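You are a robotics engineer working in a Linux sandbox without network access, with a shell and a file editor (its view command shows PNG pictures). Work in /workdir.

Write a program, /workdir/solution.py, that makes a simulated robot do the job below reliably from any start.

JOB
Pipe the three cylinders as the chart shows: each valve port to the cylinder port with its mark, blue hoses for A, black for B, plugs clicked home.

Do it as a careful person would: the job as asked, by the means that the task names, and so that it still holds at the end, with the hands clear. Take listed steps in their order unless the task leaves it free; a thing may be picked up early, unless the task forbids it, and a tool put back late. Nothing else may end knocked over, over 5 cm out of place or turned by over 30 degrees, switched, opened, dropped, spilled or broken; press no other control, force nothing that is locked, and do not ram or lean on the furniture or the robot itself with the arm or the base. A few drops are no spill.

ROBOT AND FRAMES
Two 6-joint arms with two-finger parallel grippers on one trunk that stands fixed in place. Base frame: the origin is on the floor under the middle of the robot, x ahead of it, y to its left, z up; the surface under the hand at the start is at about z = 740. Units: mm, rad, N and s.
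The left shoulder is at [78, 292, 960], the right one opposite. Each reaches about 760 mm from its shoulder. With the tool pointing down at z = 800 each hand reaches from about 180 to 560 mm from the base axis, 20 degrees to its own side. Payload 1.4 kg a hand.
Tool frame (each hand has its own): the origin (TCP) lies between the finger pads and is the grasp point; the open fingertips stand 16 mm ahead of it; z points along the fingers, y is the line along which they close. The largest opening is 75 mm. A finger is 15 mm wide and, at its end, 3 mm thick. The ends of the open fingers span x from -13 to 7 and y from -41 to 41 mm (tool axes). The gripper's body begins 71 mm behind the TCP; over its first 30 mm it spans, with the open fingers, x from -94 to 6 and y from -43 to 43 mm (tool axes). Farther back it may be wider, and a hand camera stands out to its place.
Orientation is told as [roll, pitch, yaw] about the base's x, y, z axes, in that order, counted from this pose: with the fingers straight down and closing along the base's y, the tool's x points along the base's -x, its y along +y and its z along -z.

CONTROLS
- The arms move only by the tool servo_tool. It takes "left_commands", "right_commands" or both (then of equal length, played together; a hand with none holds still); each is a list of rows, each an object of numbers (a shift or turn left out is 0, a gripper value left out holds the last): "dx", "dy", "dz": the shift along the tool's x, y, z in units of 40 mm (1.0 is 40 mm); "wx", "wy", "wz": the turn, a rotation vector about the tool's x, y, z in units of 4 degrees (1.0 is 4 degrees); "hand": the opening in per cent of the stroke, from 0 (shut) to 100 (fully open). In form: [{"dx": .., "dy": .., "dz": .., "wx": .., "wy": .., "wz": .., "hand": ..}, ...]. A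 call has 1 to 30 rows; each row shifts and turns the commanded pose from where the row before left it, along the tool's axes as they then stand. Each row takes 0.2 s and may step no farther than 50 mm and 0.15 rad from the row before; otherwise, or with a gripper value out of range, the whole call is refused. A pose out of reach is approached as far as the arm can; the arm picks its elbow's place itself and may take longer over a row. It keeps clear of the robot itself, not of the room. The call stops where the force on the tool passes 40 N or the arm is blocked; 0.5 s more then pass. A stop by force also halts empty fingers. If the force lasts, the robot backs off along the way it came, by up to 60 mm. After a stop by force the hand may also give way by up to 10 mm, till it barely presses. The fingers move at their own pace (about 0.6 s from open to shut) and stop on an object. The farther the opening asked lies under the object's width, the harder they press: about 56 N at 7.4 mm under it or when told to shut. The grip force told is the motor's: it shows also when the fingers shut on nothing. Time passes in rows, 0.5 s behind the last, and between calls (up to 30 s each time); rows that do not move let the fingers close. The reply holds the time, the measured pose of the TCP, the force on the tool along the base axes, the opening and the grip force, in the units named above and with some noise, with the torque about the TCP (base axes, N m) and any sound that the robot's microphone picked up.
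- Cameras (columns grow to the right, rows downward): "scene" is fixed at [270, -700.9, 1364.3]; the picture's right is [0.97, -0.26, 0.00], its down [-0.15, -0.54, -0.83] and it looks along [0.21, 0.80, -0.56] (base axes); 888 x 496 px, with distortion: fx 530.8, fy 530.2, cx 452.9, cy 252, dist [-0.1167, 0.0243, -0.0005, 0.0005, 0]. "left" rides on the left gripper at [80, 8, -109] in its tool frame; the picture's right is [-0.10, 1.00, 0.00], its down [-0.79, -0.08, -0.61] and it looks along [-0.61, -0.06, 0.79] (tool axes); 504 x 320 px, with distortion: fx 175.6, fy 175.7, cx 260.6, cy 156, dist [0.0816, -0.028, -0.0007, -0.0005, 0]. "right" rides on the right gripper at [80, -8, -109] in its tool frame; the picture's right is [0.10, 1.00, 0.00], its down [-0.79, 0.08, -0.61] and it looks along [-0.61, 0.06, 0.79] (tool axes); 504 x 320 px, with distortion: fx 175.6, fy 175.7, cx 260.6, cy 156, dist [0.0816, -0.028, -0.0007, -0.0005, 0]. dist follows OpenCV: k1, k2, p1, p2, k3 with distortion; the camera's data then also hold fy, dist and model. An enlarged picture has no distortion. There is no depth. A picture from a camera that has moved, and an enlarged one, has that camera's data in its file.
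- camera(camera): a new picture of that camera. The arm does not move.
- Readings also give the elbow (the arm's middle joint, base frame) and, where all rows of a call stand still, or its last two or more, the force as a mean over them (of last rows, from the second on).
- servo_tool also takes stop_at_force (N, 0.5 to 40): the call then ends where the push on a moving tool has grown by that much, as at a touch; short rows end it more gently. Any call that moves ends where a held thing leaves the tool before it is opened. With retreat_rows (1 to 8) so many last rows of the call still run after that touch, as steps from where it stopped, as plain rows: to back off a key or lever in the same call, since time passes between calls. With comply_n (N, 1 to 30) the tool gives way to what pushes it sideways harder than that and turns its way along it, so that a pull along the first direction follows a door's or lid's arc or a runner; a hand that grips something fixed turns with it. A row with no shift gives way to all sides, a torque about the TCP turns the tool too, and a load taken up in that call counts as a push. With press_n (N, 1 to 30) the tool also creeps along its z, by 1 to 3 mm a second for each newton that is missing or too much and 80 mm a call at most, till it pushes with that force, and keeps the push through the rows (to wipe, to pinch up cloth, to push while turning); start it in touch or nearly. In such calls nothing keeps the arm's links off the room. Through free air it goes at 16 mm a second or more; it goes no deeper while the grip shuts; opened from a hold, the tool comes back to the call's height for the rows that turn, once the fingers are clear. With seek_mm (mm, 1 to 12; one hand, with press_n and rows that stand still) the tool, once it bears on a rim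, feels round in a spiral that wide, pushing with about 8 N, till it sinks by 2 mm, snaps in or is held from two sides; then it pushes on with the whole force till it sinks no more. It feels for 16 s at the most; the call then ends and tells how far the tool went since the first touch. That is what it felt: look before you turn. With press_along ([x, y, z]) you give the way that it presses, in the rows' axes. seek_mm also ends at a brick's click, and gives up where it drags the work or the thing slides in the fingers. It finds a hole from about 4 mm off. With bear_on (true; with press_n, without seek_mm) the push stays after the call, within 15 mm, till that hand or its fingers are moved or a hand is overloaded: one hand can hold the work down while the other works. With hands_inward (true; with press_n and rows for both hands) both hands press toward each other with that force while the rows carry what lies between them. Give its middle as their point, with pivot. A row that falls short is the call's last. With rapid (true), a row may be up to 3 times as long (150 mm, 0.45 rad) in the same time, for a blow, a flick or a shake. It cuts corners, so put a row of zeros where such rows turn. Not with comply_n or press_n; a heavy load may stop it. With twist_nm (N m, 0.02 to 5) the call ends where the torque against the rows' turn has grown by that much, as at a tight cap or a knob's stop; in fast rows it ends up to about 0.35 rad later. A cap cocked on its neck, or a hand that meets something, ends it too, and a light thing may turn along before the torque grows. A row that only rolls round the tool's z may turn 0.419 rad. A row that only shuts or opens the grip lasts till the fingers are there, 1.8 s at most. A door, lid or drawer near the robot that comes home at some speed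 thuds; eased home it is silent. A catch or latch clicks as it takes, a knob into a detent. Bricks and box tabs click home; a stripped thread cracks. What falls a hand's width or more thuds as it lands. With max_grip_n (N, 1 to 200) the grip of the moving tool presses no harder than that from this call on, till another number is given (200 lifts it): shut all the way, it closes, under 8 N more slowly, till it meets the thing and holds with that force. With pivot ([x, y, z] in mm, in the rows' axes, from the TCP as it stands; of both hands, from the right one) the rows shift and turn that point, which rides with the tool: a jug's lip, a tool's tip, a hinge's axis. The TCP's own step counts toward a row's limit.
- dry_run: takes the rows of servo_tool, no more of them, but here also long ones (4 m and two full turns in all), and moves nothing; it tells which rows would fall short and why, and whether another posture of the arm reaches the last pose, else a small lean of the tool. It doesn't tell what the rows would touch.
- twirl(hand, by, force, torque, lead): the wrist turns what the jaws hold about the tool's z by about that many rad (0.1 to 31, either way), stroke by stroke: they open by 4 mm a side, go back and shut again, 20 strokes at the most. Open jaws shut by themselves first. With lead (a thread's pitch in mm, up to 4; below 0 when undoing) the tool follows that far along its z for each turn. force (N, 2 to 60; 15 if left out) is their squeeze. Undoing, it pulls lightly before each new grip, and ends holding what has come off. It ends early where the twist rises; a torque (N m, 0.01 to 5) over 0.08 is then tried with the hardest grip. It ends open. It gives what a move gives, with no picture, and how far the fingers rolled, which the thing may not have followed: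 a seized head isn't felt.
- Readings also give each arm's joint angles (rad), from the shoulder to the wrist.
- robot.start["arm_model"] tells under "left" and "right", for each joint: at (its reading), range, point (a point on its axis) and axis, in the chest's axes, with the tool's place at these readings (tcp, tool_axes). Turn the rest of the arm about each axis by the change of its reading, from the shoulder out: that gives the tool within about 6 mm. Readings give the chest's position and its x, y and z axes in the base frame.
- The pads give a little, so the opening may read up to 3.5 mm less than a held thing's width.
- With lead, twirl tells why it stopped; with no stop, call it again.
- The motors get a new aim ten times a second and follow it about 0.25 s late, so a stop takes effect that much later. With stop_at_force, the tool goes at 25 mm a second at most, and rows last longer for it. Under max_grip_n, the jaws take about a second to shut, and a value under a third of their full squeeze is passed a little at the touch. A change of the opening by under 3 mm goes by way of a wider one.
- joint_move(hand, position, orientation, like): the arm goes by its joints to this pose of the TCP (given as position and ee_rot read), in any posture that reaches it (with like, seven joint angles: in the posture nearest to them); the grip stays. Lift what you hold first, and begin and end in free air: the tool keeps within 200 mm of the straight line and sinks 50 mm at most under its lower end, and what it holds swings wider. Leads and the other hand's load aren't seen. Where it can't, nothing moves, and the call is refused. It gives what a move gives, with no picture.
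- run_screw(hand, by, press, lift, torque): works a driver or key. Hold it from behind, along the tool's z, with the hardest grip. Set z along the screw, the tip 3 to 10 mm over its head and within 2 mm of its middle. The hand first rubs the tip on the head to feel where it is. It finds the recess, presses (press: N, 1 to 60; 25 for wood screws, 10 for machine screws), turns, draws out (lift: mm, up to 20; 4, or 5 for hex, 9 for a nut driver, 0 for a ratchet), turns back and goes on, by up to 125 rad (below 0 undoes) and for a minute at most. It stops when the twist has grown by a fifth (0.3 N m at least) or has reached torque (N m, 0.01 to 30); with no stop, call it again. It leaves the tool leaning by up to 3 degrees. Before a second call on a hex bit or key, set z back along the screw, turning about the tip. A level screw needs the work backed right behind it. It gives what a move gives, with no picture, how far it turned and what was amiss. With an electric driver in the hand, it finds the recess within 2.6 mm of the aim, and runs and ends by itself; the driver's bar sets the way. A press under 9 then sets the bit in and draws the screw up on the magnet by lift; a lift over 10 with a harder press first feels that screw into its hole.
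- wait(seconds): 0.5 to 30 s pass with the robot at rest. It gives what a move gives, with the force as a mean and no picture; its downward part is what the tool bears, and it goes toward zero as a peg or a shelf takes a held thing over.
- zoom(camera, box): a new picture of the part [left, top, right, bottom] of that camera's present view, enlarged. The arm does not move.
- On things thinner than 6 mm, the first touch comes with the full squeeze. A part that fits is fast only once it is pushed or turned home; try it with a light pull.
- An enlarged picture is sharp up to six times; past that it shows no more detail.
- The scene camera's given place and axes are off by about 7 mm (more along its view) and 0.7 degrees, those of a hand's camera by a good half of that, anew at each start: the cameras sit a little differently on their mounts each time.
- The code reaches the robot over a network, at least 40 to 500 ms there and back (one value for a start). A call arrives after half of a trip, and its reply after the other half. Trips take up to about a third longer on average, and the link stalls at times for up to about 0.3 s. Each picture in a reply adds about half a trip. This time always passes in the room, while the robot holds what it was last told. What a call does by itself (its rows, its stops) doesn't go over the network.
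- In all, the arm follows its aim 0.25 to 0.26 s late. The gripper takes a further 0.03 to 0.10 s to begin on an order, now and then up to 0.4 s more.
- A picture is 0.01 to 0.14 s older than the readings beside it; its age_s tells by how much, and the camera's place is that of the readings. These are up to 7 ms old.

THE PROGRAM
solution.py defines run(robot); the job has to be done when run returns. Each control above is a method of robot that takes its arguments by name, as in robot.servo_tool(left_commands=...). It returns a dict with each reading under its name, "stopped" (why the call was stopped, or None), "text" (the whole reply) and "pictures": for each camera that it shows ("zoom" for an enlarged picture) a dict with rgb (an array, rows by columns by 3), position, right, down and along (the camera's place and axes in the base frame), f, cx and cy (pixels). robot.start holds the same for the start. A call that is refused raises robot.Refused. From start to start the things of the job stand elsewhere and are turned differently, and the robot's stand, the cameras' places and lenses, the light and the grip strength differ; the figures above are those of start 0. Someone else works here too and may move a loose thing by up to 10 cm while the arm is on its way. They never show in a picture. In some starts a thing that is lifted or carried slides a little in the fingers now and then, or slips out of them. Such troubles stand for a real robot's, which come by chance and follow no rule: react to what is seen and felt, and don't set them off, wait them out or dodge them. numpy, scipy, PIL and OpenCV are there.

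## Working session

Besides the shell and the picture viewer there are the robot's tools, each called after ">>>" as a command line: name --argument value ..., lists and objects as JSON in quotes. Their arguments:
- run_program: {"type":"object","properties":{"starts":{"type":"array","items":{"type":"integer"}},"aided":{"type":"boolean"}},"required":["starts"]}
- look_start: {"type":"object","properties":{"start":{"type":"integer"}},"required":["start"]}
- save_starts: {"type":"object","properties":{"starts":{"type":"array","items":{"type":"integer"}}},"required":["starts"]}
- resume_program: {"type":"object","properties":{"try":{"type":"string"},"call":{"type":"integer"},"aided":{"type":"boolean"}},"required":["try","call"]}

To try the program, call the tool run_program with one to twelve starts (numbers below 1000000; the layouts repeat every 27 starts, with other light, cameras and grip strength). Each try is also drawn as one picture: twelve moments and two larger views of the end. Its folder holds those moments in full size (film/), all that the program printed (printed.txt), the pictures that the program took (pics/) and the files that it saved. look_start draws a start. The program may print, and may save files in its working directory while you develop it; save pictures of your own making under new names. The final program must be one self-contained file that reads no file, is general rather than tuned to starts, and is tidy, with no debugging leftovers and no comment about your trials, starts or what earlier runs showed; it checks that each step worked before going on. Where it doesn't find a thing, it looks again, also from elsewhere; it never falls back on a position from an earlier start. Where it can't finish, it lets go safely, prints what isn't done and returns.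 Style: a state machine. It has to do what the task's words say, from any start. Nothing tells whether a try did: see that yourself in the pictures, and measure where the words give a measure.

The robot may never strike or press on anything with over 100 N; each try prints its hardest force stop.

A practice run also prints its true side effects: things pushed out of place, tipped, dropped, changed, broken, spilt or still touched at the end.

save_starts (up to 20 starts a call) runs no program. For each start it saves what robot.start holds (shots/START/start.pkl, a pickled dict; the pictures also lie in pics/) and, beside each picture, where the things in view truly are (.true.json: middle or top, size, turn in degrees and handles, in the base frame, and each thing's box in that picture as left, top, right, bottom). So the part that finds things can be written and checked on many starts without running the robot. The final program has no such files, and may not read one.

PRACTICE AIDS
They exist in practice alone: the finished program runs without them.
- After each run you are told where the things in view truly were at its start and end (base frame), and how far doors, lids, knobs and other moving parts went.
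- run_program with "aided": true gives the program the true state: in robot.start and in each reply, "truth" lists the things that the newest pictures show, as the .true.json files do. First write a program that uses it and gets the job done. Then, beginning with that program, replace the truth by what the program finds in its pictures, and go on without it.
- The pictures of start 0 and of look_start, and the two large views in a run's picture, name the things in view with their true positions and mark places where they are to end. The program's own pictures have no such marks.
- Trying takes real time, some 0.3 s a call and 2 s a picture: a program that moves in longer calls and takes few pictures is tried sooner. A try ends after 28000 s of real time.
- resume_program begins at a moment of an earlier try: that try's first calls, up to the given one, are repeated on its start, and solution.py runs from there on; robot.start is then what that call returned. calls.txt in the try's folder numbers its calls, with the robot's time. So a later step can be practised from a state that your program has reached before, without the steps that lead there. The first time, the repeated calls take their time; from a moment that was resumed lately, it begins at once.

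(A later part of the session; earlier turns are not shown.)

View /workdir/v/a.png

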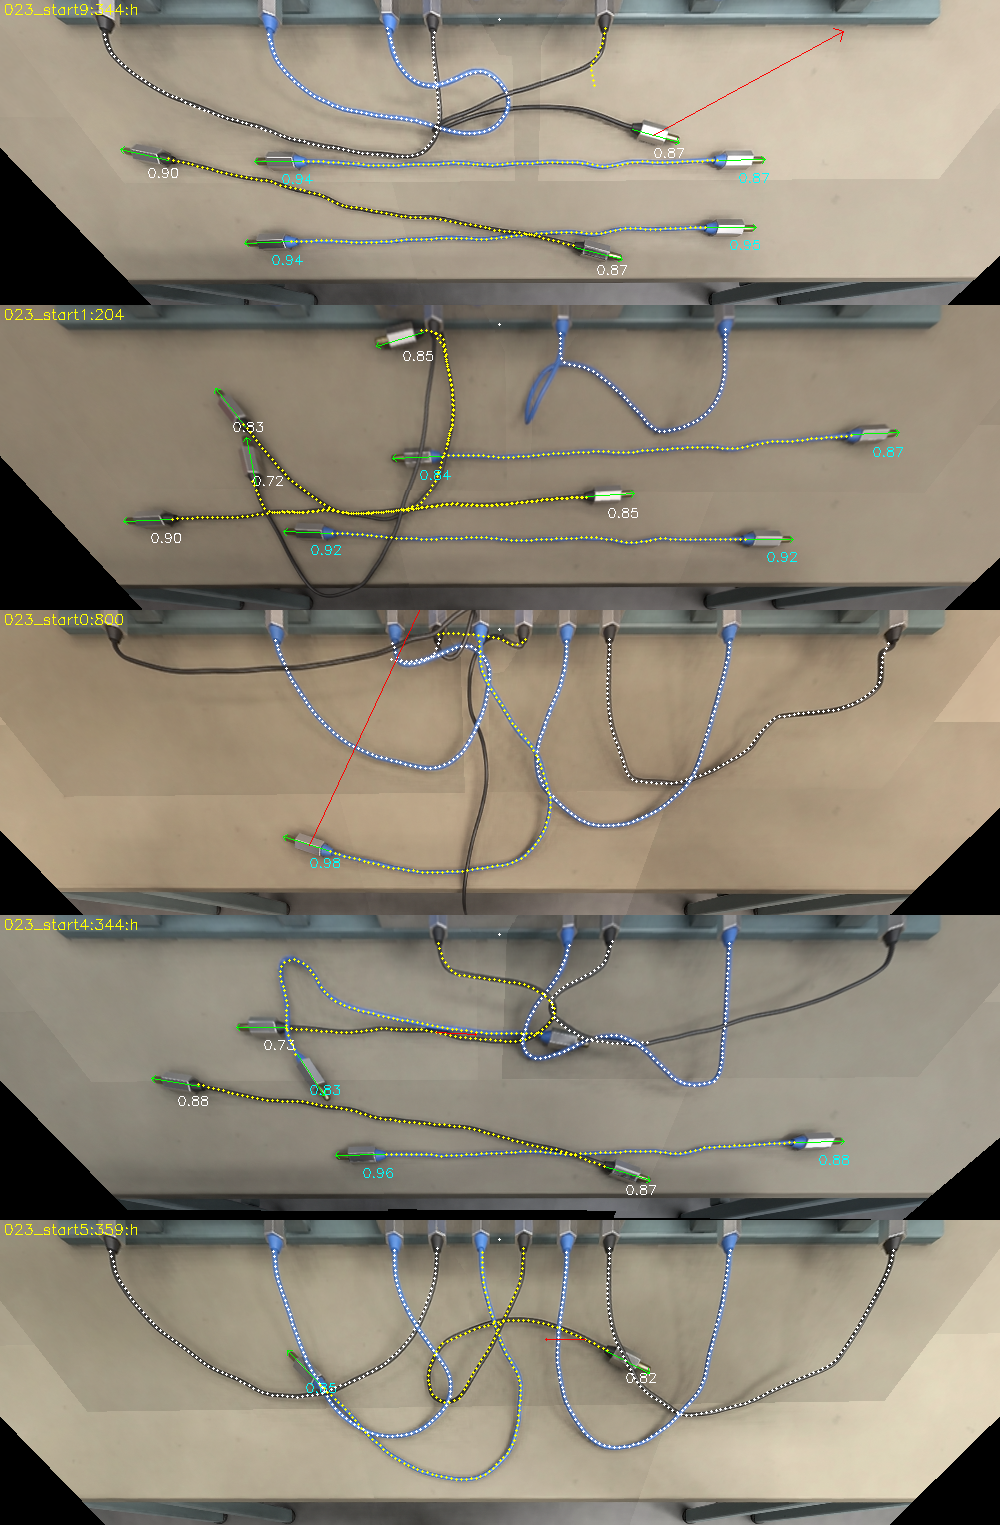

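```bash
cd /workdir; ls; ls dev dev/src; wc -l dev/src/*; df -h . | tail -1
```

```text
dev
pics
runs
shots
solution.py
start0
v
dev:
ba.py
ba2.py
ba3.py
base0.py
base1.py
build.py
ed.py
fake.py
fm.py
fv.py
gs.py
held_data.py
hooks.py
hv.py
ins.py
kf.py
kf2.py
kf3.py
kin.py
lg
lib.py
lim.py
lv.py
mont.py
mv.py
one.py
pl.py
pre_ins.py
probe.py
r1.py
r2.py
src
src_bak1
src_bak2
src_bak3
st.py
sv.py
t1.py
t10.py
t11.py
t12.py
t13.py
t14.py
t15.py
t16.py
t17.py
t18.py
t19.py
t2.py
t20.py
t21.py
t22.py
t23.py
t24.py
t25.py
t26.py
t27.py
t28.py
t29.py
t3.py
t30.py
t31.py
t32.py
t4.py
t5.py
t6.py
t7.py
t8.py
t9.py

dev/src:
a_geom.py
b_arm.py
c_see.py
d_rig.py
e_table.py
e_zplug.py
f_plan.py
g_job.py
   96 dev/src/a_geom.py
  235 dev/src/b_arm.py
  205 dev/src/c_see.py
  141 dev/src/d_rig.py
  267 dev/src/e_table.py
  109 dev/src/e_zplug.py
  318 dev/src/f_plan.py
  382 dev/src/g_job.py
 1753 total
/dev/vda        252G  3.3G   78G   4% /
```

```bash
cd /workdir/dev/src; cat a_geom.py b_arm.py
```

```text
"""Pipes three cylinders to a valve block with six push-in hoses.

Places are given in the rig's frame: its origin lies on the table under the middle of the
valve block's face, x runs into the ports, y to the left and z up. Lengths are in mm.
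"""
from dataclasses import dataclass, replace
from functools import lru_cache
from itertools import combinations

import cv2
import numpy as np
from scipy.ndimage import map_coordinates
from scipy.spatial.transform import Rotation

X, Y, Z = np.eye(3)
TOOL_DOWN = np.diag([-1.0, 1.0, -1.0])


# ---------------------------------------------------------------- geometry

def rotation(vector):
    return cv2.Rodrigues(np.asarray(vector, float))[0]


def rotation_vector(matrix):
    return cv2.Rodrigues(np.ascontiguousarray(matrix))[0].ravel()


def frame(place=(0, 0, 0), axes=np.eye(3)):
    pose = np.eye(4)
    pose[:3, :3], pose[:3, 3] = axes, place
    return pose


def level_frame(place, heading):
    return frame(place, rotation(Z * heading))


def inverse(pose):
    return frame(-pose[:3, 3] @ pose[:3, :3], pose[:3, :3].T)


def carried(pose, points):
    return np.asarray(points, float) @ pose[:3, :3].T + pose[:3, 3]


def shifted(pose, shift):
    return frame(pose[:3, 3] + shift, pose[:3, :3])


def twist_frame(twist, centre):
    """The motion that turns by twist[3:] about centre and shifts by twist[:3]."""
    turn = rotation(twist[3:])
    return frame(centre - turn @ centre + twist[:3], turn)


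def twist_between(start, end):
    return np.r_[end[:3, 3] - start[:3, 3], rotation_vector(end[:3, :3] @ start[:3, :3].T)]


def unrolled(pose, like):
    """The pose, rolled about its x axis until it lies as much like the other as it can."""
    relative = pose[:3, :3].T @ like[:3, :3]
    return pose @ frame(axes=rotation(X * np.arctan2(relative[2, 1], relative[1, 1])))


def spread(shift, degrees):
    """The covariance of a twist with these standard deviations."""
    return np.diag(np.r_[np.ones(3) * shift, np.ones(3) * np.radians(degrees)] ** 2)


def unit(vectors):
    return vectors / (np.linalg.norm(vectors, axis=-1, keepdims=True) + 1e-12)


def grid(*axes):
    return np.stack(np.meshgrid(*axes), -1).reshape(-1, len(axes))


def distances_along(points):
    return np.r_[0, np.cumsum(np.linalg.norm(np.diff(points, axis=0), axis=1))]


def wrapped(angle):
    return (angle + np.pi) % (2 * np.pi) - np.pi


def tool_axes(heading, tilt):
    """Fingers down, then tilted forward, then turned to the heading."""
    return rotation(Z * heading) @ rotation(-Y * tilt) @ TOOL_DOWN


class Trouble(Exception):
    """A step that cannot be carried out as things stand."""


# ---------------------------------------------------------------- arms

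JOINTS = [0, 1, 3, 4, 5, 6]
STIFFNESS = np.array([80.0, 80.0, 80.0, 10.0, 10.0, 10.0])
FRICTION_LAG = np.radians([0.45, 1.05, 0.9, 0.85, 0.6, 0.6])
MAX_DROOP = np.radians([2.5, 2.5, 2.5, 7, 7, 3])
MAX_SHORTFALL = 32.0
READY_POSTURE = np.array([0.0, 0.6, 1.6, 0.5, np.pi / 2, 0.0])
JOINT_MARGIN = np.array([[0.1, 0.1, 0.7, 0.1, 0.15, 0.07], [0.1, 0.1, 0.25, 0.1, 0.15, 0.07]])
STROKE = 75.0
OFFSETS, SAG, MOUNT = slice(4, 10), slice(10, 16), slice(16, 22)


class Chain:
    """An arm's kinematics in the base frame, as its readings tell them."""

    def __init__(self, model, chest):
        self.zero = np.array(model['at'])[JOINTS]
        self.low, self.high = np.array(model['range'])[JOINTS].T
        self.points = np.array(model['point'])[JOINTS] + chest
        self.axes = unit(np.array(model['axis'])[JOINTS])
        axes = Rotation.from_matrix(np.array(model['tool_axes']).T).as_matrix()
        self.tool = frame(np.array(model['tcp']) + chest, axes)
        self.ready = self.forward(READY_POSTURE)
        self.start_levers = self.jacobian(self.zero)[1][:3]

    def forward(self, joints):
        """The tool's pose, with each joint's axis and a point on it."""
        turn, shift, axes, points = np.eye(3), np.zeros(3), [], []
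        for axis, point, angle in zip(self.axes, self.points, joints - self.zero):
            axes.append(turn @ axis)
            points.append(turn @ point + shift)
            turn = turn @ rotation(axis * angle)
            shift = points[-1] - turn @ point
        return frame(shift, turn) @ self.tool, np.array(axes), np.array(points)

    def jacobian(self, joints, point=None):
        pose, axes, points = self.forward(joints)
        point = pose[:3, 3] if point is None else point
        return pose, np.vstack([np.cross(axes, point - points).T, axes.T])

    def weight_torques(self, joints):
        """Roughly the torque (N m) that the arm's weight puts on each joint."""
        pose, axes, points = self.forward(joints)
        centres = np.array([(points[1] + points[2]) / 2, (points[2] + points[3]) / 2,
                            (points[3] + points[4]) / 2, points[4], carried(pose, [-44, 0, -100])])
        borne = np.triu(np.ones((6, 6)))[:, 1:] * [1.2, 1.0, 0.45, 0.4, 0.7]
        levers = borne @ centres - borne.sum(1)[:, None] * points
        return (np.cross(levers, -Z) * axes).sum(1) * 9.81e-3

    def seed(self, goal):
        """Joint angles that face the goal, as a start for the inverse kinematics."""
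        pose, axes, points = self.ready
        wrist, ready_wrist = (carried(p, [0, 0, -170]) - points[0] for p in (goal, pose))
        swing = np.arctan2(wrist[1], wrist[0]) - np.arctan2(ready_wrist[1], ready_wrist[0])
        roll = np.arctan2(goal[1, 1], goal[0, 1]) - np.arctan2(pose[1, 1], pose[0, 1]) - swing
        joints = READY_POSTURE.copy()
        joints[0] += wrapped(swing) * np.sign(axes[0, 2])
        joints[5] += wrapped(roll) * np.sign(axes[5, 2])
        return joints

    def backward(self, goal, joints):
        """The joint angles near the given ones that reach the goal, or None."""
        scale = np.array([1, 1, 1, 200, 200, 200.0])
        for _ in range(30):
            pose, jacobian = self.jacobian(joints)
            error, jacobian = twist_between(pose, goal) * scale, jacobian * scale[:, None]
            if np.linalg.norm(error) < 0.02:
                return joints
            step = np.linalg.solve(jacobian.T @ jacobian + 25 * np.eye(6), jacobian.T @ error)
            joints = joints + step * min(1.0, 0.4 / np.abs(step).max())
        return None

    def allows(self, joints, margin):
        return np.all(np.array([joints - self.low, self.high - joints]) > margin)


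class Arm:
    """One arm: where it truly is, by the calibration, and moves that allow for its soft joints."""

    def __init__(self, robot, side):
        self.robot, self.side, self.calibration = robot, side, Calibration()
        self.sign = 1 if side == 'left' else -1
        self.correction, self.sounds, self.towing = np.eye(4), '', False
        self.chain = Chain(robot.start['arm_model'][side], np.array(robot.start['chest position']))
        self.read(robot.start)
        self.aim, self.aim_known = self.reading, False
        self.lag, self.droop = FRICTION_LAG.copy(), np.zeros(6)
        self.mount = inverse(self.reading) @ camera_pose(robot.start['pictures'][side])

    def read(self, reply):
        axes = Rotation.from_euler('xyz', reply[self.side + '_ee_rot']).as_matrix() @ TOOL_DOWN
        self.reading = frame(reply[self.side + '_position'], axes)
        self.angles = reply[self.side + '_joint angles']
        self.joints = self.joints_at(self.reading)
        self.opening = reply[self.side + '_finger_gap']
        self.sounds += str(reply.get('heard', ''))

    def joints_at(self, reading):
        told = np.array(self.angles)[JOINTS]
        joints = self.chain.backward(reading, told)
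        return told if joints is None else joints

    def true_joints(self, joints):
        values = self.calibration.values
        return joints + values[OFFSETS] + values[SAG] * self.chain.weight_torques(joints)

    def rig(self):
        """The rig's pose in the frame of this arm's kinematics, corrected by the last look from nearby."""
        values = self.calibration.values
        return level_frame(values[:3] + self.chain.start_levers @ values[OFFSETS], values[3]) @ self.correction

    def pose(self, joints=None):
        """The tool's true pose in the rig's frame."""
        joints = self.joints if joints is None else joints
        return inverse(self.rig()) @ self.chain.forward(self.true_joints(joints))[0]

    def true_mount(self):
        return twist_frame(self.calibration.values[MOUNT], np.zeros(3)) @ self.mount

    def camera(self, joints=None):
        return self.pose(joints) @ self.true_mount()

    def solve(self, pose, near=None, margin=JOINT_MARGIN):
        """The joint readings at which the tool truly has this pose, or None if out of reach."""
        goal = self.rig() @ pose
        true = self.chain.backward(goal, self.chain.seed(goal) if near is None else near)
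        if true is None:
            return None
        joints = 2 * true - self.true_joints(true)
        joints = joints + true - self.true_joints(joints)
        return joints if self.chain.allows(joints, margin) else None

    def play(self, aims, opening=None):
        """Sends the motors through these joint angles. False if the robot stopped on the way."""
        rows = []
        for joints in aims:
            pose = self.chain.forward(np.clip(joints, self.chain.low + 0.01, self.chain.high - 0.01))[0]
            shift = pose[:3, 3] - self.aim[:3, 3]
            turn = rotation_vector(self.aim[:3, :3].T @ pose[:3, :3])
            count = int(max(np.linalg.norm(shift) / 48, np.linalg.norm(turn) / 0.145)) + 1
            for k in range(count):
                axes = self.aim[:3, :3] @ rotation(turn * k / count)
                values = np.r_[shift @ axes / 40, np.degrees(turn) / 4] / count
                rows.append(dict(zip(('dx', 'dy', 'dz', 'wx', 'wy', 'wz'), values.tolist())))
            self.aim = pose
        if opening is not None:
            rows[0]['hand'] = 100 * opening / STROKE
        return self.send(rows)

    def send(self, rows):
        for first in range(0, len(rows), 30):
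            reply = self.robot.servo_tool(**{self.side + '_commands': rows[first:first + 30]})
            self.read(reply)
            if reply['stopped'] or 'out of reach' in reply['text']:
                self.aim, self.aim_known = self.reading, False
                return False
        return True

    def take_up_aim(self):
        """In free air: makes the commanded pose a known one again, as after a stop."""
        if not self.aim_known:
            aim = self.reading
            turn = Rotation.from_matrix(aim[:3, :3] @ TOOL_DOWN).as_euler('xyz')
            self.read(self.robot.joint_move(hand=self.side, position=aim[:3, 3].tolist(),
                                            orientation=turn.tolist(), like=list(self.angles)))
            self.aim, self.aim_known = aim, True

    def path(self, poses, step):
        """Joint angles along straight legs through the poses, slowing down at the end."""
        path = [self.joints]
        for goal in poses:
            first, last = path[-1], self.solve(goal, margin=0.03)
            if last is None:
                raise Trouble(f'a place is out of the {self.side} arm\'s reach')
            start = self.pose(first)
            twist = twist_between(start, goal)
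            count = int(max(np.linalg.norm(twist[:3]) / step, np.linalg.norm(twist[3:]) / 0.12,
                            np.abs(last - first).max() / 0.14)) + 1
            shares = np.arange(1, count + 1) / count
            if goal is poses[-1] and np.linalg.norm(twist[:3]) / count > 10:
                shares = np.r_[shares[:-1], 1 - 0.45 / count, 1 - 0.15 / count, 1]
            leg = [first]
            for share in shares[:-1]:
                between = twist_frame(twist * share, start[:3, 3]) @ start
                leg.append(self.solve(between, leg[-1], margin=0.03))
                if leg[-1] is None:
                    break
            if leg[-1] is None or np.abs(leg[-1] - last).max() > 0.4:
                leg = [first] + [first + (last - first) * share for share in shares[:-1]]
            path += leg[1:] + [last]

    def move(self, *poses, step=35.0, opening=None, learn=True):
        """Goes through the poses, each joint led by as much as friction holds it back. With a hose
        in tow it goes a short way at a time. False if the arm is stopped or held back."""
        path = self.path(poses, min(step, 18) if self.towing else step)
        earlier = path[np.maximum(np.arange(1, len(path)) - 2, 0)]
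        steps = np.diff(path, axis=0)
        ways = np.clip((steps + 0.3 * (path[1:] - earlier)) / np.radians(0.1), -1, 1)
        ways = np.vstack([0.8 * ways[0], ways, ways[-1]])
        path = np.vstack([path, path[-1]])
        for part in np.array_split(np.arange(len(path)), max(len(path) // 4, 1) if self.towing and step > 10 else 1):
            if not self.play(path[part] + self.droop + self.lag * ways[part], opening):
                return False
            if np.linalg.norm((self.pose() - self.pose(path[part[-1]]))[:3, 3]) > MAX_SHORTFALL:
                self.ease()
                return False
        if learn and self.aim_known:
            way = ways[-1] * (np.abs(ways[-1]) == 1)
            miss = (path[-1] - self.joints) * np.abs(way)
            self.droop = np.clip(self.droop + 0.6 * miss, -MAX_DROOP, MAX_DROOP)
            self.lag = np.clip(self.lag + 0.17 * np.clip(miss, -0.015, 0.015) * way, 0.5 * FRICTION_LAG, 1.7 * FRICTION_LAG)
        return True

    def push(self, pose, direction, forces, opening=None):
        """Holds the pose while it pushes along the direction with each of the forces (N) in turn."""
        joints = self.solve(pose, self.joints, margin=0.0)
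        if joints is None:
            raise Trouble(f'the {self.side} arm is at a joint limit')
        jacobian = self.chain.jacobian(joints)[1]
        torques = jacobian[:3].T @ (self.rig()[:3, :3] @ direction) / 1000
        ways = np.clip(np.linalg.solve(jacobian, np.r_[direction, 0, 0, 0]) / 5e-4, -1, 1)
        return self.play([joints + self.droop + self.lag * ways * np.sign(force) + torques * force / STIFFNESS
                          for force in forces], opening)

    def ease(self):
        """Lets the joints rest where they are."""
        self.droop = np.clip(self.droop, -FRICTION_LAG / 2, FRICTION_LAG / 2)
        self.play([self.joints + self.droop])

    def set_fingers(self, opening):
        self.send([{'hand': 100 * opening / STROKE}, {'dx': 0.0}])
```

```bash
cd /workdir/dev/src; cat c_see.py d_rig.py
```

```text
# ---------------------------------------------------------------- pictures and edge models

NOT_BLUE, LIGHT, NOT_RED, ANY_CHANGE = range(4)


def camera_pose(picture):
    axes = np.array([picture['right'], picture['down'], picture['along']]).T
    return frame(picture['position'], Rotation.from_matrix(axes).as_matrix())


class View:
    """How a hand's camera maps points to pixels, and which pixels the gripper hides."""

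    def __init__(self, arm, data=None):
        data = data or arm.robot.start['pictures'][arm.side]
        self.focal = np.array([data['f'], data.get('fy', data['f'])])
        self.middle = np.array([data['cx'], data['cy']]) - 0.5
        self.dist = data.get('dist', np.zeros(5))
        self.hidden = np.zeros(data['rgb'].shape[:2], np.uint8)
        self.size = np.array(self.hidden.shape[::-1])
        for part in gripper_outline(arm.opening):
            self.hide(carried(inverse(arm.true_mount()), part))

    def pixels(self, points):
        """Where points, given in the camera's frame, show."""
        depth = np.maximum(points[..., 2], 1.0)
        x, y = points[..., 0] / depth, points[..., 1] / depth
        k1, k2, p1, p2 = self.dist[:4]
        if not k1:
            return np.stack([x, y], -1) * self.focal + self.middle
        square = np.minimum(x * x + y * y, 3.2)
        gain = 1 + k1 * square + k2 * square * square
        bent = [x * gain + 2 * p1 * x * y + p2 * (square + 2 * x * x),
                y * gain + 2 * p2 * x * y + p1 * (square + 2 * y * y)]
        return np.stack(bent, -1) * self.focal + self.middle

    def hide(self, corners):
        outline = np.clip(self.pixels(corners), -5000, 5000).astype(np.int32)
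        cv2.fillConvexPoly(self.hidden, cv2.convexHull(outline), 1)

    def shows(self, pixels, border=3):
        inside = np.all((pixels >= border) & (pixels <= self.size - 1 - border), -1)
        column, row = np.moveaxis(np.clip(pixels, 0, self.size - 1).astype(int), -1, 0)
        return inside & (self.hidden[row, column] == 0)


class Picture(View):
    """A picture from a hand's camera, whole or an enlarged part of it."""

    def __init__(self, arm, box=None):
        if box is None:
            data = arm.robot.camera(camera=arm.side)['pictures'][arm.side]
        else:
            data = arm.robot.zoom(camera=arm.side, box=[int(v) for v in box])['pictures']['zoom']
        super().__init__(arm, data)
        self.rgb, self.blurs = np.asarray(data['rgb'], np.float32), {}
        self.joints = arm.joints_at(camera_pose(data) @ inverse(arm.mount))
        red, green, blue = cv2.split(cv2.GaussianBlur(self.rgb, (0, 0), 0.6))
        self.channels = np.dstack([250 * (red - blue) / (red + blue + 80), 0.7 * red + 0.3 * green, green - red])

    def blurred(self, sigma):
        level = round(4 * np.log2(sigma))
        if level not in self.blurs:
            self.blurs[level] = cv2.GaussianBlur(self.channels, (0, 0), 2 ** (level / 4))
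        return self.blurs[level]


def close_up(arm, point, times):
    """A picture of what lies round a point of the rig's frame, enlarged so many times."""
    view = View(arm)
    part = view.size / times
    corner = np.clip(view.pixels(carried(inverse(arm.camera()), point)) - part / 2, 0, view.size - part)
    return Picture(arm, np.r_[corner, corner + part])


def gripper_outline(opening):
    """Convex parts, in the tool's frame, that cover what the camera sees of the gripper."""
    finger = np.array([(9, -1, 19), (9, 5, 19), (-4, -1, 19), (-20, -1, -3), (9, -1, -60), (9, 32, -60),
                       (9, 32, -71), (-60, -1, -36), (-60, 20, -50)], float) + Y * opening / 2
    body = [(x, y, z) for x in (9, -94) for y in (-50, 50) for z in (-52, -110)]
    return finger, finger * [1, -1, 1], np.array(body, float)


def rises(channels, pixels, half, which):
    """How much the chosen channel rises from half a step before each pixel to half a step behind it."""
    outer, inner = (cv2.remap(channels, (pixels + side * half).astype(np.float32), None, cv2.INTER_LINEAR,
                              borderMode=cv2.BORDER_REPLICATE) for side in (1, -1))
    change = np.dstack([outer - inner, 0.7 * np.linalg.norm(outer - inner, axis=-1)])
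    return np.take_along_axis(change, which.astype(int)[..., None], -1)[..., 0]


class Edges:
    """Points on a thing's edges. Each has a tangent, a normal that points to the side where its
    channel is higher, the way its face looks, a weight and how far (mm) it may be searched for."""

    def __init__(self, tolerance=0.3, rows=np.zeros((0, 15))):
        self.tolerance, self.rows = tolerance, rows

    def only(self, chosen):
        return Edges(self.tolerance, self.rows[chosen])

    def add(self, point, tangent, normal, facing, channel, weight, reach):
        self.rows = np.vstack([self.rows, np.r_[point, unit(tangent), unit(normal), facing, channel, weight, reach]])

    def line(self, start, end, normal, facing, channel, count, weight=1.0, reach=9.0):
        for share in (np.arange(count) + 0.5) / count:
            self.add(start + (end - start) * share, end - start, normal, facing, channel, weight, reach)

    def rectangle(self, centre, across, up, facing, channel):
        for out, along, count in ((across, up, 3), (-across, up, 3), (up, across, 4), (-up, across, 4)):
            self.line(centre + out - 0.85 * along, centre + out + 0.85 * along, out, facing, channel, count)

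    def circle(self, centre, across, up, radius, channel, count, sense=1, weight=1.0, reach=9.0):
        for angle in np.arange(count) * 2 * np.pi / count:
            out = across * np.cos(angle) + up * np.sin(angle)
            facing = np.cross(across, up)
            self.add(centre + radius * out, np.cross(facing, out), sense * out, facing, channel, weight, reach)

    def in_view(self, picture, seen):
        """The rows that show if the thing has the pose `seen` in the camera's frame, with their
        pixels, their normals in the picture and the pixels that a millimetre spans there."""
        points, tangents, normals, facings = np.split(self.rows[:, :12], 4, axis=1)
        local = carried(seen, points)
        pixels = picture.pixels(local)
        along = picture.pixels(carried(seen, points + 0.1 * tangents)) - pixels
        across = unit(along[:, ::-1] * [1, -1])
        width = 10 * ((picture.pixels(carried(seen, points + 0.1 * normals)) - pixels) * across).sum(1)
        scale = picture.focal[0] / np.linalg.norm(local, axis=1)
        good = picture.shows(pixels) & (((facings @ seen[:3, :3].T) * local).sum(1) <= 0)
        good &= (np.abs(width) > 0.2 * scale) & (np.abs(width) * self.rows[:, 14] > 3) & (local[:, 2] > 20)
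        return self.rows[good], pixels[good], (across * np.sign(width)[:, None])[good], scale[good]

    def match(self, picture, seen, radius):
        """Searches across each edge for it: the rows in view, their normals, the pixels found,
        whether one was found, and the pixels that a millimetre spans."""
        rows, pixels, normals, scale = self.in_view(picture, seen)
        if not len(rows):
            return rows, normals, pixels, np.zeros(0, bool), scale
        shares = np.linspace(-1, 1, 25)
        span = np.maximum(np.minimum(radius, rows[:, 14]) * scale, 2.0)
        probes = pixels[:, None] + normals[:, None] * (shares * span[:, None])[..., None]
        half = (normals * np.clip(0.22 * scale, 0.7, 1.6)[:, None])[:, None]
        rise = rises(picture.channels, probes, half, rows[:, 12:13])
        best = (rise * (1 - 0.4 * shares ** 2)).argmax(1)
        peak = rise[np.arange(len(best)), best]
        near = np.abs(shares - shares[best][:, None]) * span[:, None] < np.maximum(2.5, 0.6 * scale)[:, None]
        mass = np.maximum(rise - 0.6 * peak[:, None], 0) * near
        offset = (mass * shares).sum(1) / (mass.sum(1) + 1e-9) * span
        return rows, normals, pixels + normals * offset[:, None], (best > 0) & (best < 24) & (peak > 5), scale

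    def fit(self, pictures, seen, centre, covariance, radii):
        """Pulls the pose onto the pictures' edges, held back by its covariance (of a twist about
        centre, in the thing's frame). Returns the pose, the information that the edges gave,
        the number of edge points in view and the share of them that agree."""
        total, firmness = np.zeros(6), np.linalg.inv(covariance)
        for radius in radii:
            matches = [(picture, *self.match(picture, seen, radius)) for picture in pictures]
            for _ in range(3):
                information, pull, agreeing = np.zeros((6, 6)), np.zeros(6), 0
                for picture, rows, normals, found, good, scale in matches:
                    points, noise = rows[:, :3], np.hypot(0.6, self.tolerance * scale)
                    across = [(picture.pixels(carried(seen, points + 0.1 * d)) * normals).sum(1)
                              for d in (np.zeros(3), X, Y, Z)]
                    miss = (found * normals).sum(1) - across[0]
                    slope = 10 * (np.array(across[1:]) - across[0]).T
                    slope = np.c_[slope, np.cross(points - centre, slope)]
                    lenience = np.maximum(noise, radius * scale / 3)
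                    weight = good * (rows[:, 13] / noise) ** 2 / (1 + (miss / lenience) ** 2)
                    information += slope.T @ (slope * weight[:, None])
                    pull += slope.T @ (weight * miss)
                    agreeing += (good & (np.abs(miss) < 1.3 * noise)).sum()
                step = np.linalg.solve(information + firmness, pull - firmness @ total)
                seen, total = seen @ twist_frame(step, centre), total + step
        count = sum(len(match[1]) for match in matches)
        return seen, information, count, agreeing / max(count, 1)

    def scores(self, picture, seen, centre, twists, blur):
        """How well the blurred picture agrees with the edges, for each twist of the pose."""
        rows, _, normals, scale = self.in_view(picture, seen)
        wide = rows[:, 14] >= min(blur, 9)
        rows, normals, scale = rows[wide], normals[wide], scale[wide]
        if not len(rows):
            return np.zeros(len(twists))
        channels = picture.blurred(0.6 * blur * np.median(scale))
        turns = Rotation.from_rotvec(twists[:, 3:]).as_matrix()
        points = (rows[:, :3] - centre) @ turns.transpose(0, 2, 1) + centre + twists[:, None, :3]
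        pixels = picture.pixels(carried(seen, points))
        half = normals * np.maximum(blur * scale, 1.2)[:, None]
        rise = rises(channels, pixels, half, rows[None, :, 12])
        return (np.clip(rise, -10, 25) * picture.shows(pixels, 0)) @ rows[:, 13]

    def strength(self, picture, seen, blur):
        return self.scores(picture, seen, np.zeros(3), np.zeros((1, 6)), blur)[0] / self.rows[:, 13].sum()

    def search(self, picture, seen, centre, covariance, blurs, random):
        """Closes in on the best pose by drawing ever narrower samples of twists."""
        mean = np.zeros(6)
        for blur in blurs:
            twists = random.multivariate_normal(np.zeros(6), covariance, 300)
            scores = self.scores(picture, seen @ twist_frame(mean, centre), centre, twists, blur)
            best = twists[np.argsort(-scores)[:24]]
            mean, covariance = mean + best[:8].mean(0), 1.5 * np.cov(best.T)
        return seen @ twist_frame(mean, centre)


# ---------------------------------------------------------------- the rig and the calibration

FITTING = 12.0
PORT_FACES = {('valve', mark): np.array([0, (2.5 - k) * 38, 50.0])
              for k, mark in enumerate(('1A', '1B', '2A', '2B', '3A', '3B'))}
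PORT_FACES.update({('cylinder', mark): np.array(place, float) for mark, place in (
    ('1A', (0, 200, 50)), ('1B', (0, 344, 50)), ('2A', (50, 72, 128)), ('2B', (50, -72, 128)),
    ('3A', (0, -200, 50)), ('3B', (0, -344, 50)))})
PORTS = {port: face - X * FITTING for port, face in PORT_FACES.items()}


def rig_edges(plugged=()):
    """The labels, port rings, cylinder caps, base plate and buttons."""
    edges = Edges()
    for port, face in PORT_FACES.items():
        blue, valve, top = port[1].endswith('A'), port[0] == 'valve', face + 25.4 * Z
        if blue or valve:
            channel = NOT_BLUE if blue else LIGHT
            edges.rectangle(face + 17.2 * Z, 12.05 * Y, 6.7 * Z, -X, channel)
            edges.rectangle(top + 12.1 * X, 12.15 * Y, 8.5 * X, Z, channel)
        if port not in plugged:
            edges.circle(PORTS[port], Z, Y, 3.8, LIGHT, 12, reach=2.0)
            edges.circle(PORTS[port], Z, Y, 4.9, LIGHT, 12, sense=-1, reach=2.0)
            if blue:
                edges.circle(PORTS[port], Z, Y, 7.9, NOT_BLUE, 12)
        if not valve:
            for side in (Y, -Y):
                corner = top + 13.9 * side - 3 * Z
                edges.line(corner, corner - 32 * Z, side, -side, LIGHT, 5, 0.5)
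                edges.line(corner + 34 * X, corner + 34 * X - 32 * Z, side, side, LIGHT, 5, 0.3)
            edges.line(top + 34 * X - 10 * Y, top + 34 * X + 10 * Y, X, Z, LIGHT, 4, 0.5)
    front, back = np.array([1.7, 0, 1.25]), np.array([103.7, 0, 10.9])
    edges.line(front - 434 * Y, front + 434 * Y, -Z, -X, NOT_BLUE, 70, 0.6)
    for side in (Y, -Y):
        end = back + 439 * side
        edges.line(back + 125 * side, end - 5 * side, X, Z, NOT_BLUE, 20, 0.5)
        edges.line(end - 4 * X, end - 100 * X, side, Z, NOT_BLUE, 8, 0.7)
    for across in (-94.1, -18.1, 57.9):
        edges.circle(np.array([38, across, 94.5]), X, Y, 4.1, NOT_RED, 8)
    return edges


def finger_edges(opening):
    edges = Edges()
    for side in (1, -1):
        root, tip, heel, toe, inner, outer = (
            np.array([x, side * (opening / 2 + y), z]) for x, y, z in (
                (7, 6.83, -14), (7, 1.7, 14), (-33, 0.35, -20), (-6, -0.8, 11), (7, 0.5, 12.45), (7, 2.5, 12.45)))
        edges.line(tip, root, side * Y, X, LIGHT, 10)
        edges.line(toe, heel, -side * Y, -side * Y, LIGHT, 10)
        edges.line(inner, outer, Z, X, LIGHT, 2)
    return edges


class Calibration:
    """The rig's place and an arm's joint offsets, sag and camera mount, from views of the rig."""

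    VIEW_NOISE = spread(0.7, 0.2)

    def __init__(self):
        self.expected = np.r_[490, -20, 740, 0, np.zeros(6), 0, 0.0007, 0.0012, 0.007, 0.03, 0, np.zeros(6)]
        self.deviation = np.r_[35, 70, 6, 0.04, 0.02, 0.02, 0.02, 0.07, 0.04, 0.04,
                               0.001, 0.001, 0.001, 0.005, 0.012, 0.001, [3.0] * 3, [0.008] * 3]
        self.values, self.covariance = self.expected.copy(), np.diag(self.deviation ** 2)
        self.views = []

    def expect(self, part, values, deviation):
        """Before the first view: what is known of a part of the values from elsewhere."""
        self.expected[part], self.deviation[part] = values, deviation
        self.values, self.covariance = self.expected.copy(), np.diag(self.deviation ** 2)

    def predict(self, arm, joints):
        """The camera's pose in the rig's frame, and its twist for each of the values."""
        tool, rig = arm.pose(joints), arm.rig()
        camera, to_rig = tool @ arm.true_mount(), rig[:3, :3].T
        by_joint = np.kron(np.eye(2), to_rig) @ arm.chain.jacobian(
            arm.true_joints(joints), carried(rig, camera[:3, 3]))[1]
        slope = np.zeros((6, len(self.values)))
        slope[:3, :3], slope[:, 3] = -to_rig, -np.r_[np.cross(Z, camera[:3, 3]), Z]
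        slope[:, OFFSETS], slope[:, SAG] = by_joint, by_joint * arm.chain.weight_torques(joints)
        slope[:3, OFFSETS] -= to_rig @ arm.chain.start_levers
        slope[:, MOUNT] = np.kron(np.eye(2), tool[:3, :3])
        slope[:3, MOUNT][:, 3:] = np.cross(tool[:3, :3].T, camera[:3, 3] - tool[:3, 3]).T
        return camera, slope

    def doubt(self, slope):
        return slope @ self.covariance @ slope.T + self.VIEW_NOISE

    def add(self, arm, joints, camera, information):
        information = np.linalg.solve(np.eye(6) + information @ self.VIEW_NOISE, information)
        self.views.append((joints, camera, information))
        for _ in range(3 if len(self.views) < 8 else 1):
            normal = np.diag(self.deviation ** -2.0)
            pull = normal @ (self.expected - self.values)
            for joints, camera, information in self.views:
                predicted, slope = self.predict(arm, joints)
                miss = twist_between(predicted, camera)
                weight = information / max(1.0, miss @ information @ miss / 20)
                normal, pull = normal + slope.T @ weight @ slope, pull + slope.T @ weight @ miss
            self.covariance = np.linalg.inv(normal)
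            self.values = self.values + self.covariance @ pull


def find_fingers(arm, picture, random):
    """Pins the camera's mount down by where the open fingers show. False if they are not made out."""
    picture.hidden[:] = 0
    edges, doubt = finger_edges(arm.opening), spread(3, 0.05)
    starts = [edges.search(picture, inverse(arm.mount), np.zeros(3), doubt, (3, 2.5, 2, 1.5, 1.5), random)
              for _ in range(4)]
    fits = [edges.fit([picture], start, np.zeros(3), doubt, (3, 2, 1.5, 1.5)) for start in starts]
    seen, _, _, share = max(fits, key=lambda fit: fit[3])
    if share >= 0.6:
        arm.calibration.expect(slice(MOUNT.start, MOUNT.start + 3), -(arm.mount @ seen)[:3, 3], 0.6)
    return share >= 0.6


def locate(arm, pictures, edges, random, learn=True):
    """Finds the camera's pose from the rig's edges in pictures taken at one pose, and corrects the
    arm by it. False if the rig is not made out."""
    calibration, first, arm.correction = arm.calibration, pictures[0], np.eye(4)
    camera, slope = calibration.predict(arm, first.joints)
    doubt, centre, seen = calibration.doubt(slope), camera[:3, 3], inverse(camera)
    blur = np.sqrt(np.trace(doubt[:3, :3]) + np.trace(doubt[3:, 3:]) * np.linalg.norm(centre[::2]) ** 2)
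    fits = [edges.fit(pictures, seen, centre, 2 * doubt, (5, 3, 2, 1.2))]
    if fits[0][3] < 0.7:
        starts = [edges.search(first, seen, centre, 5 * doubt, (6, 5, 4, 3, 2.5, 2), random) for _ in range(2)]
        if blur > 12:
            twists = random.multivariate_normal(np.zeros(6), 1.5 * doubt, 6000)
            scores = np.concatenate([edges.scores(first, seen, centre, part, 10) for part in np.split(twists, 6)])
            starts += [edges.search(first, seen @ twist_frame(twist, centre), centre, spread(6, 1.3),
                                    (9, 7, 6, 5, 4, 3, 2.5, 2), random) for twist in twists[np.argsort(-scores)[:8]]]
        fits += [edges.fit(pictures, start, inverse(start)[:3, 3], 2 * doubt, (5, 3, 2, 1.2)) for start in starts]
    seen, information, count, share = max(fits, key=lambda fit: fit[2] * fit[3])
    if count < 50 or share < (0.6 if blur > 12 else 0.5):
        return False
    if learn:
        calibration.add(arm, first.joints, inverse(seen), information)
    arm.correction = arm.camera(first.joints) @ seen
    return True
```

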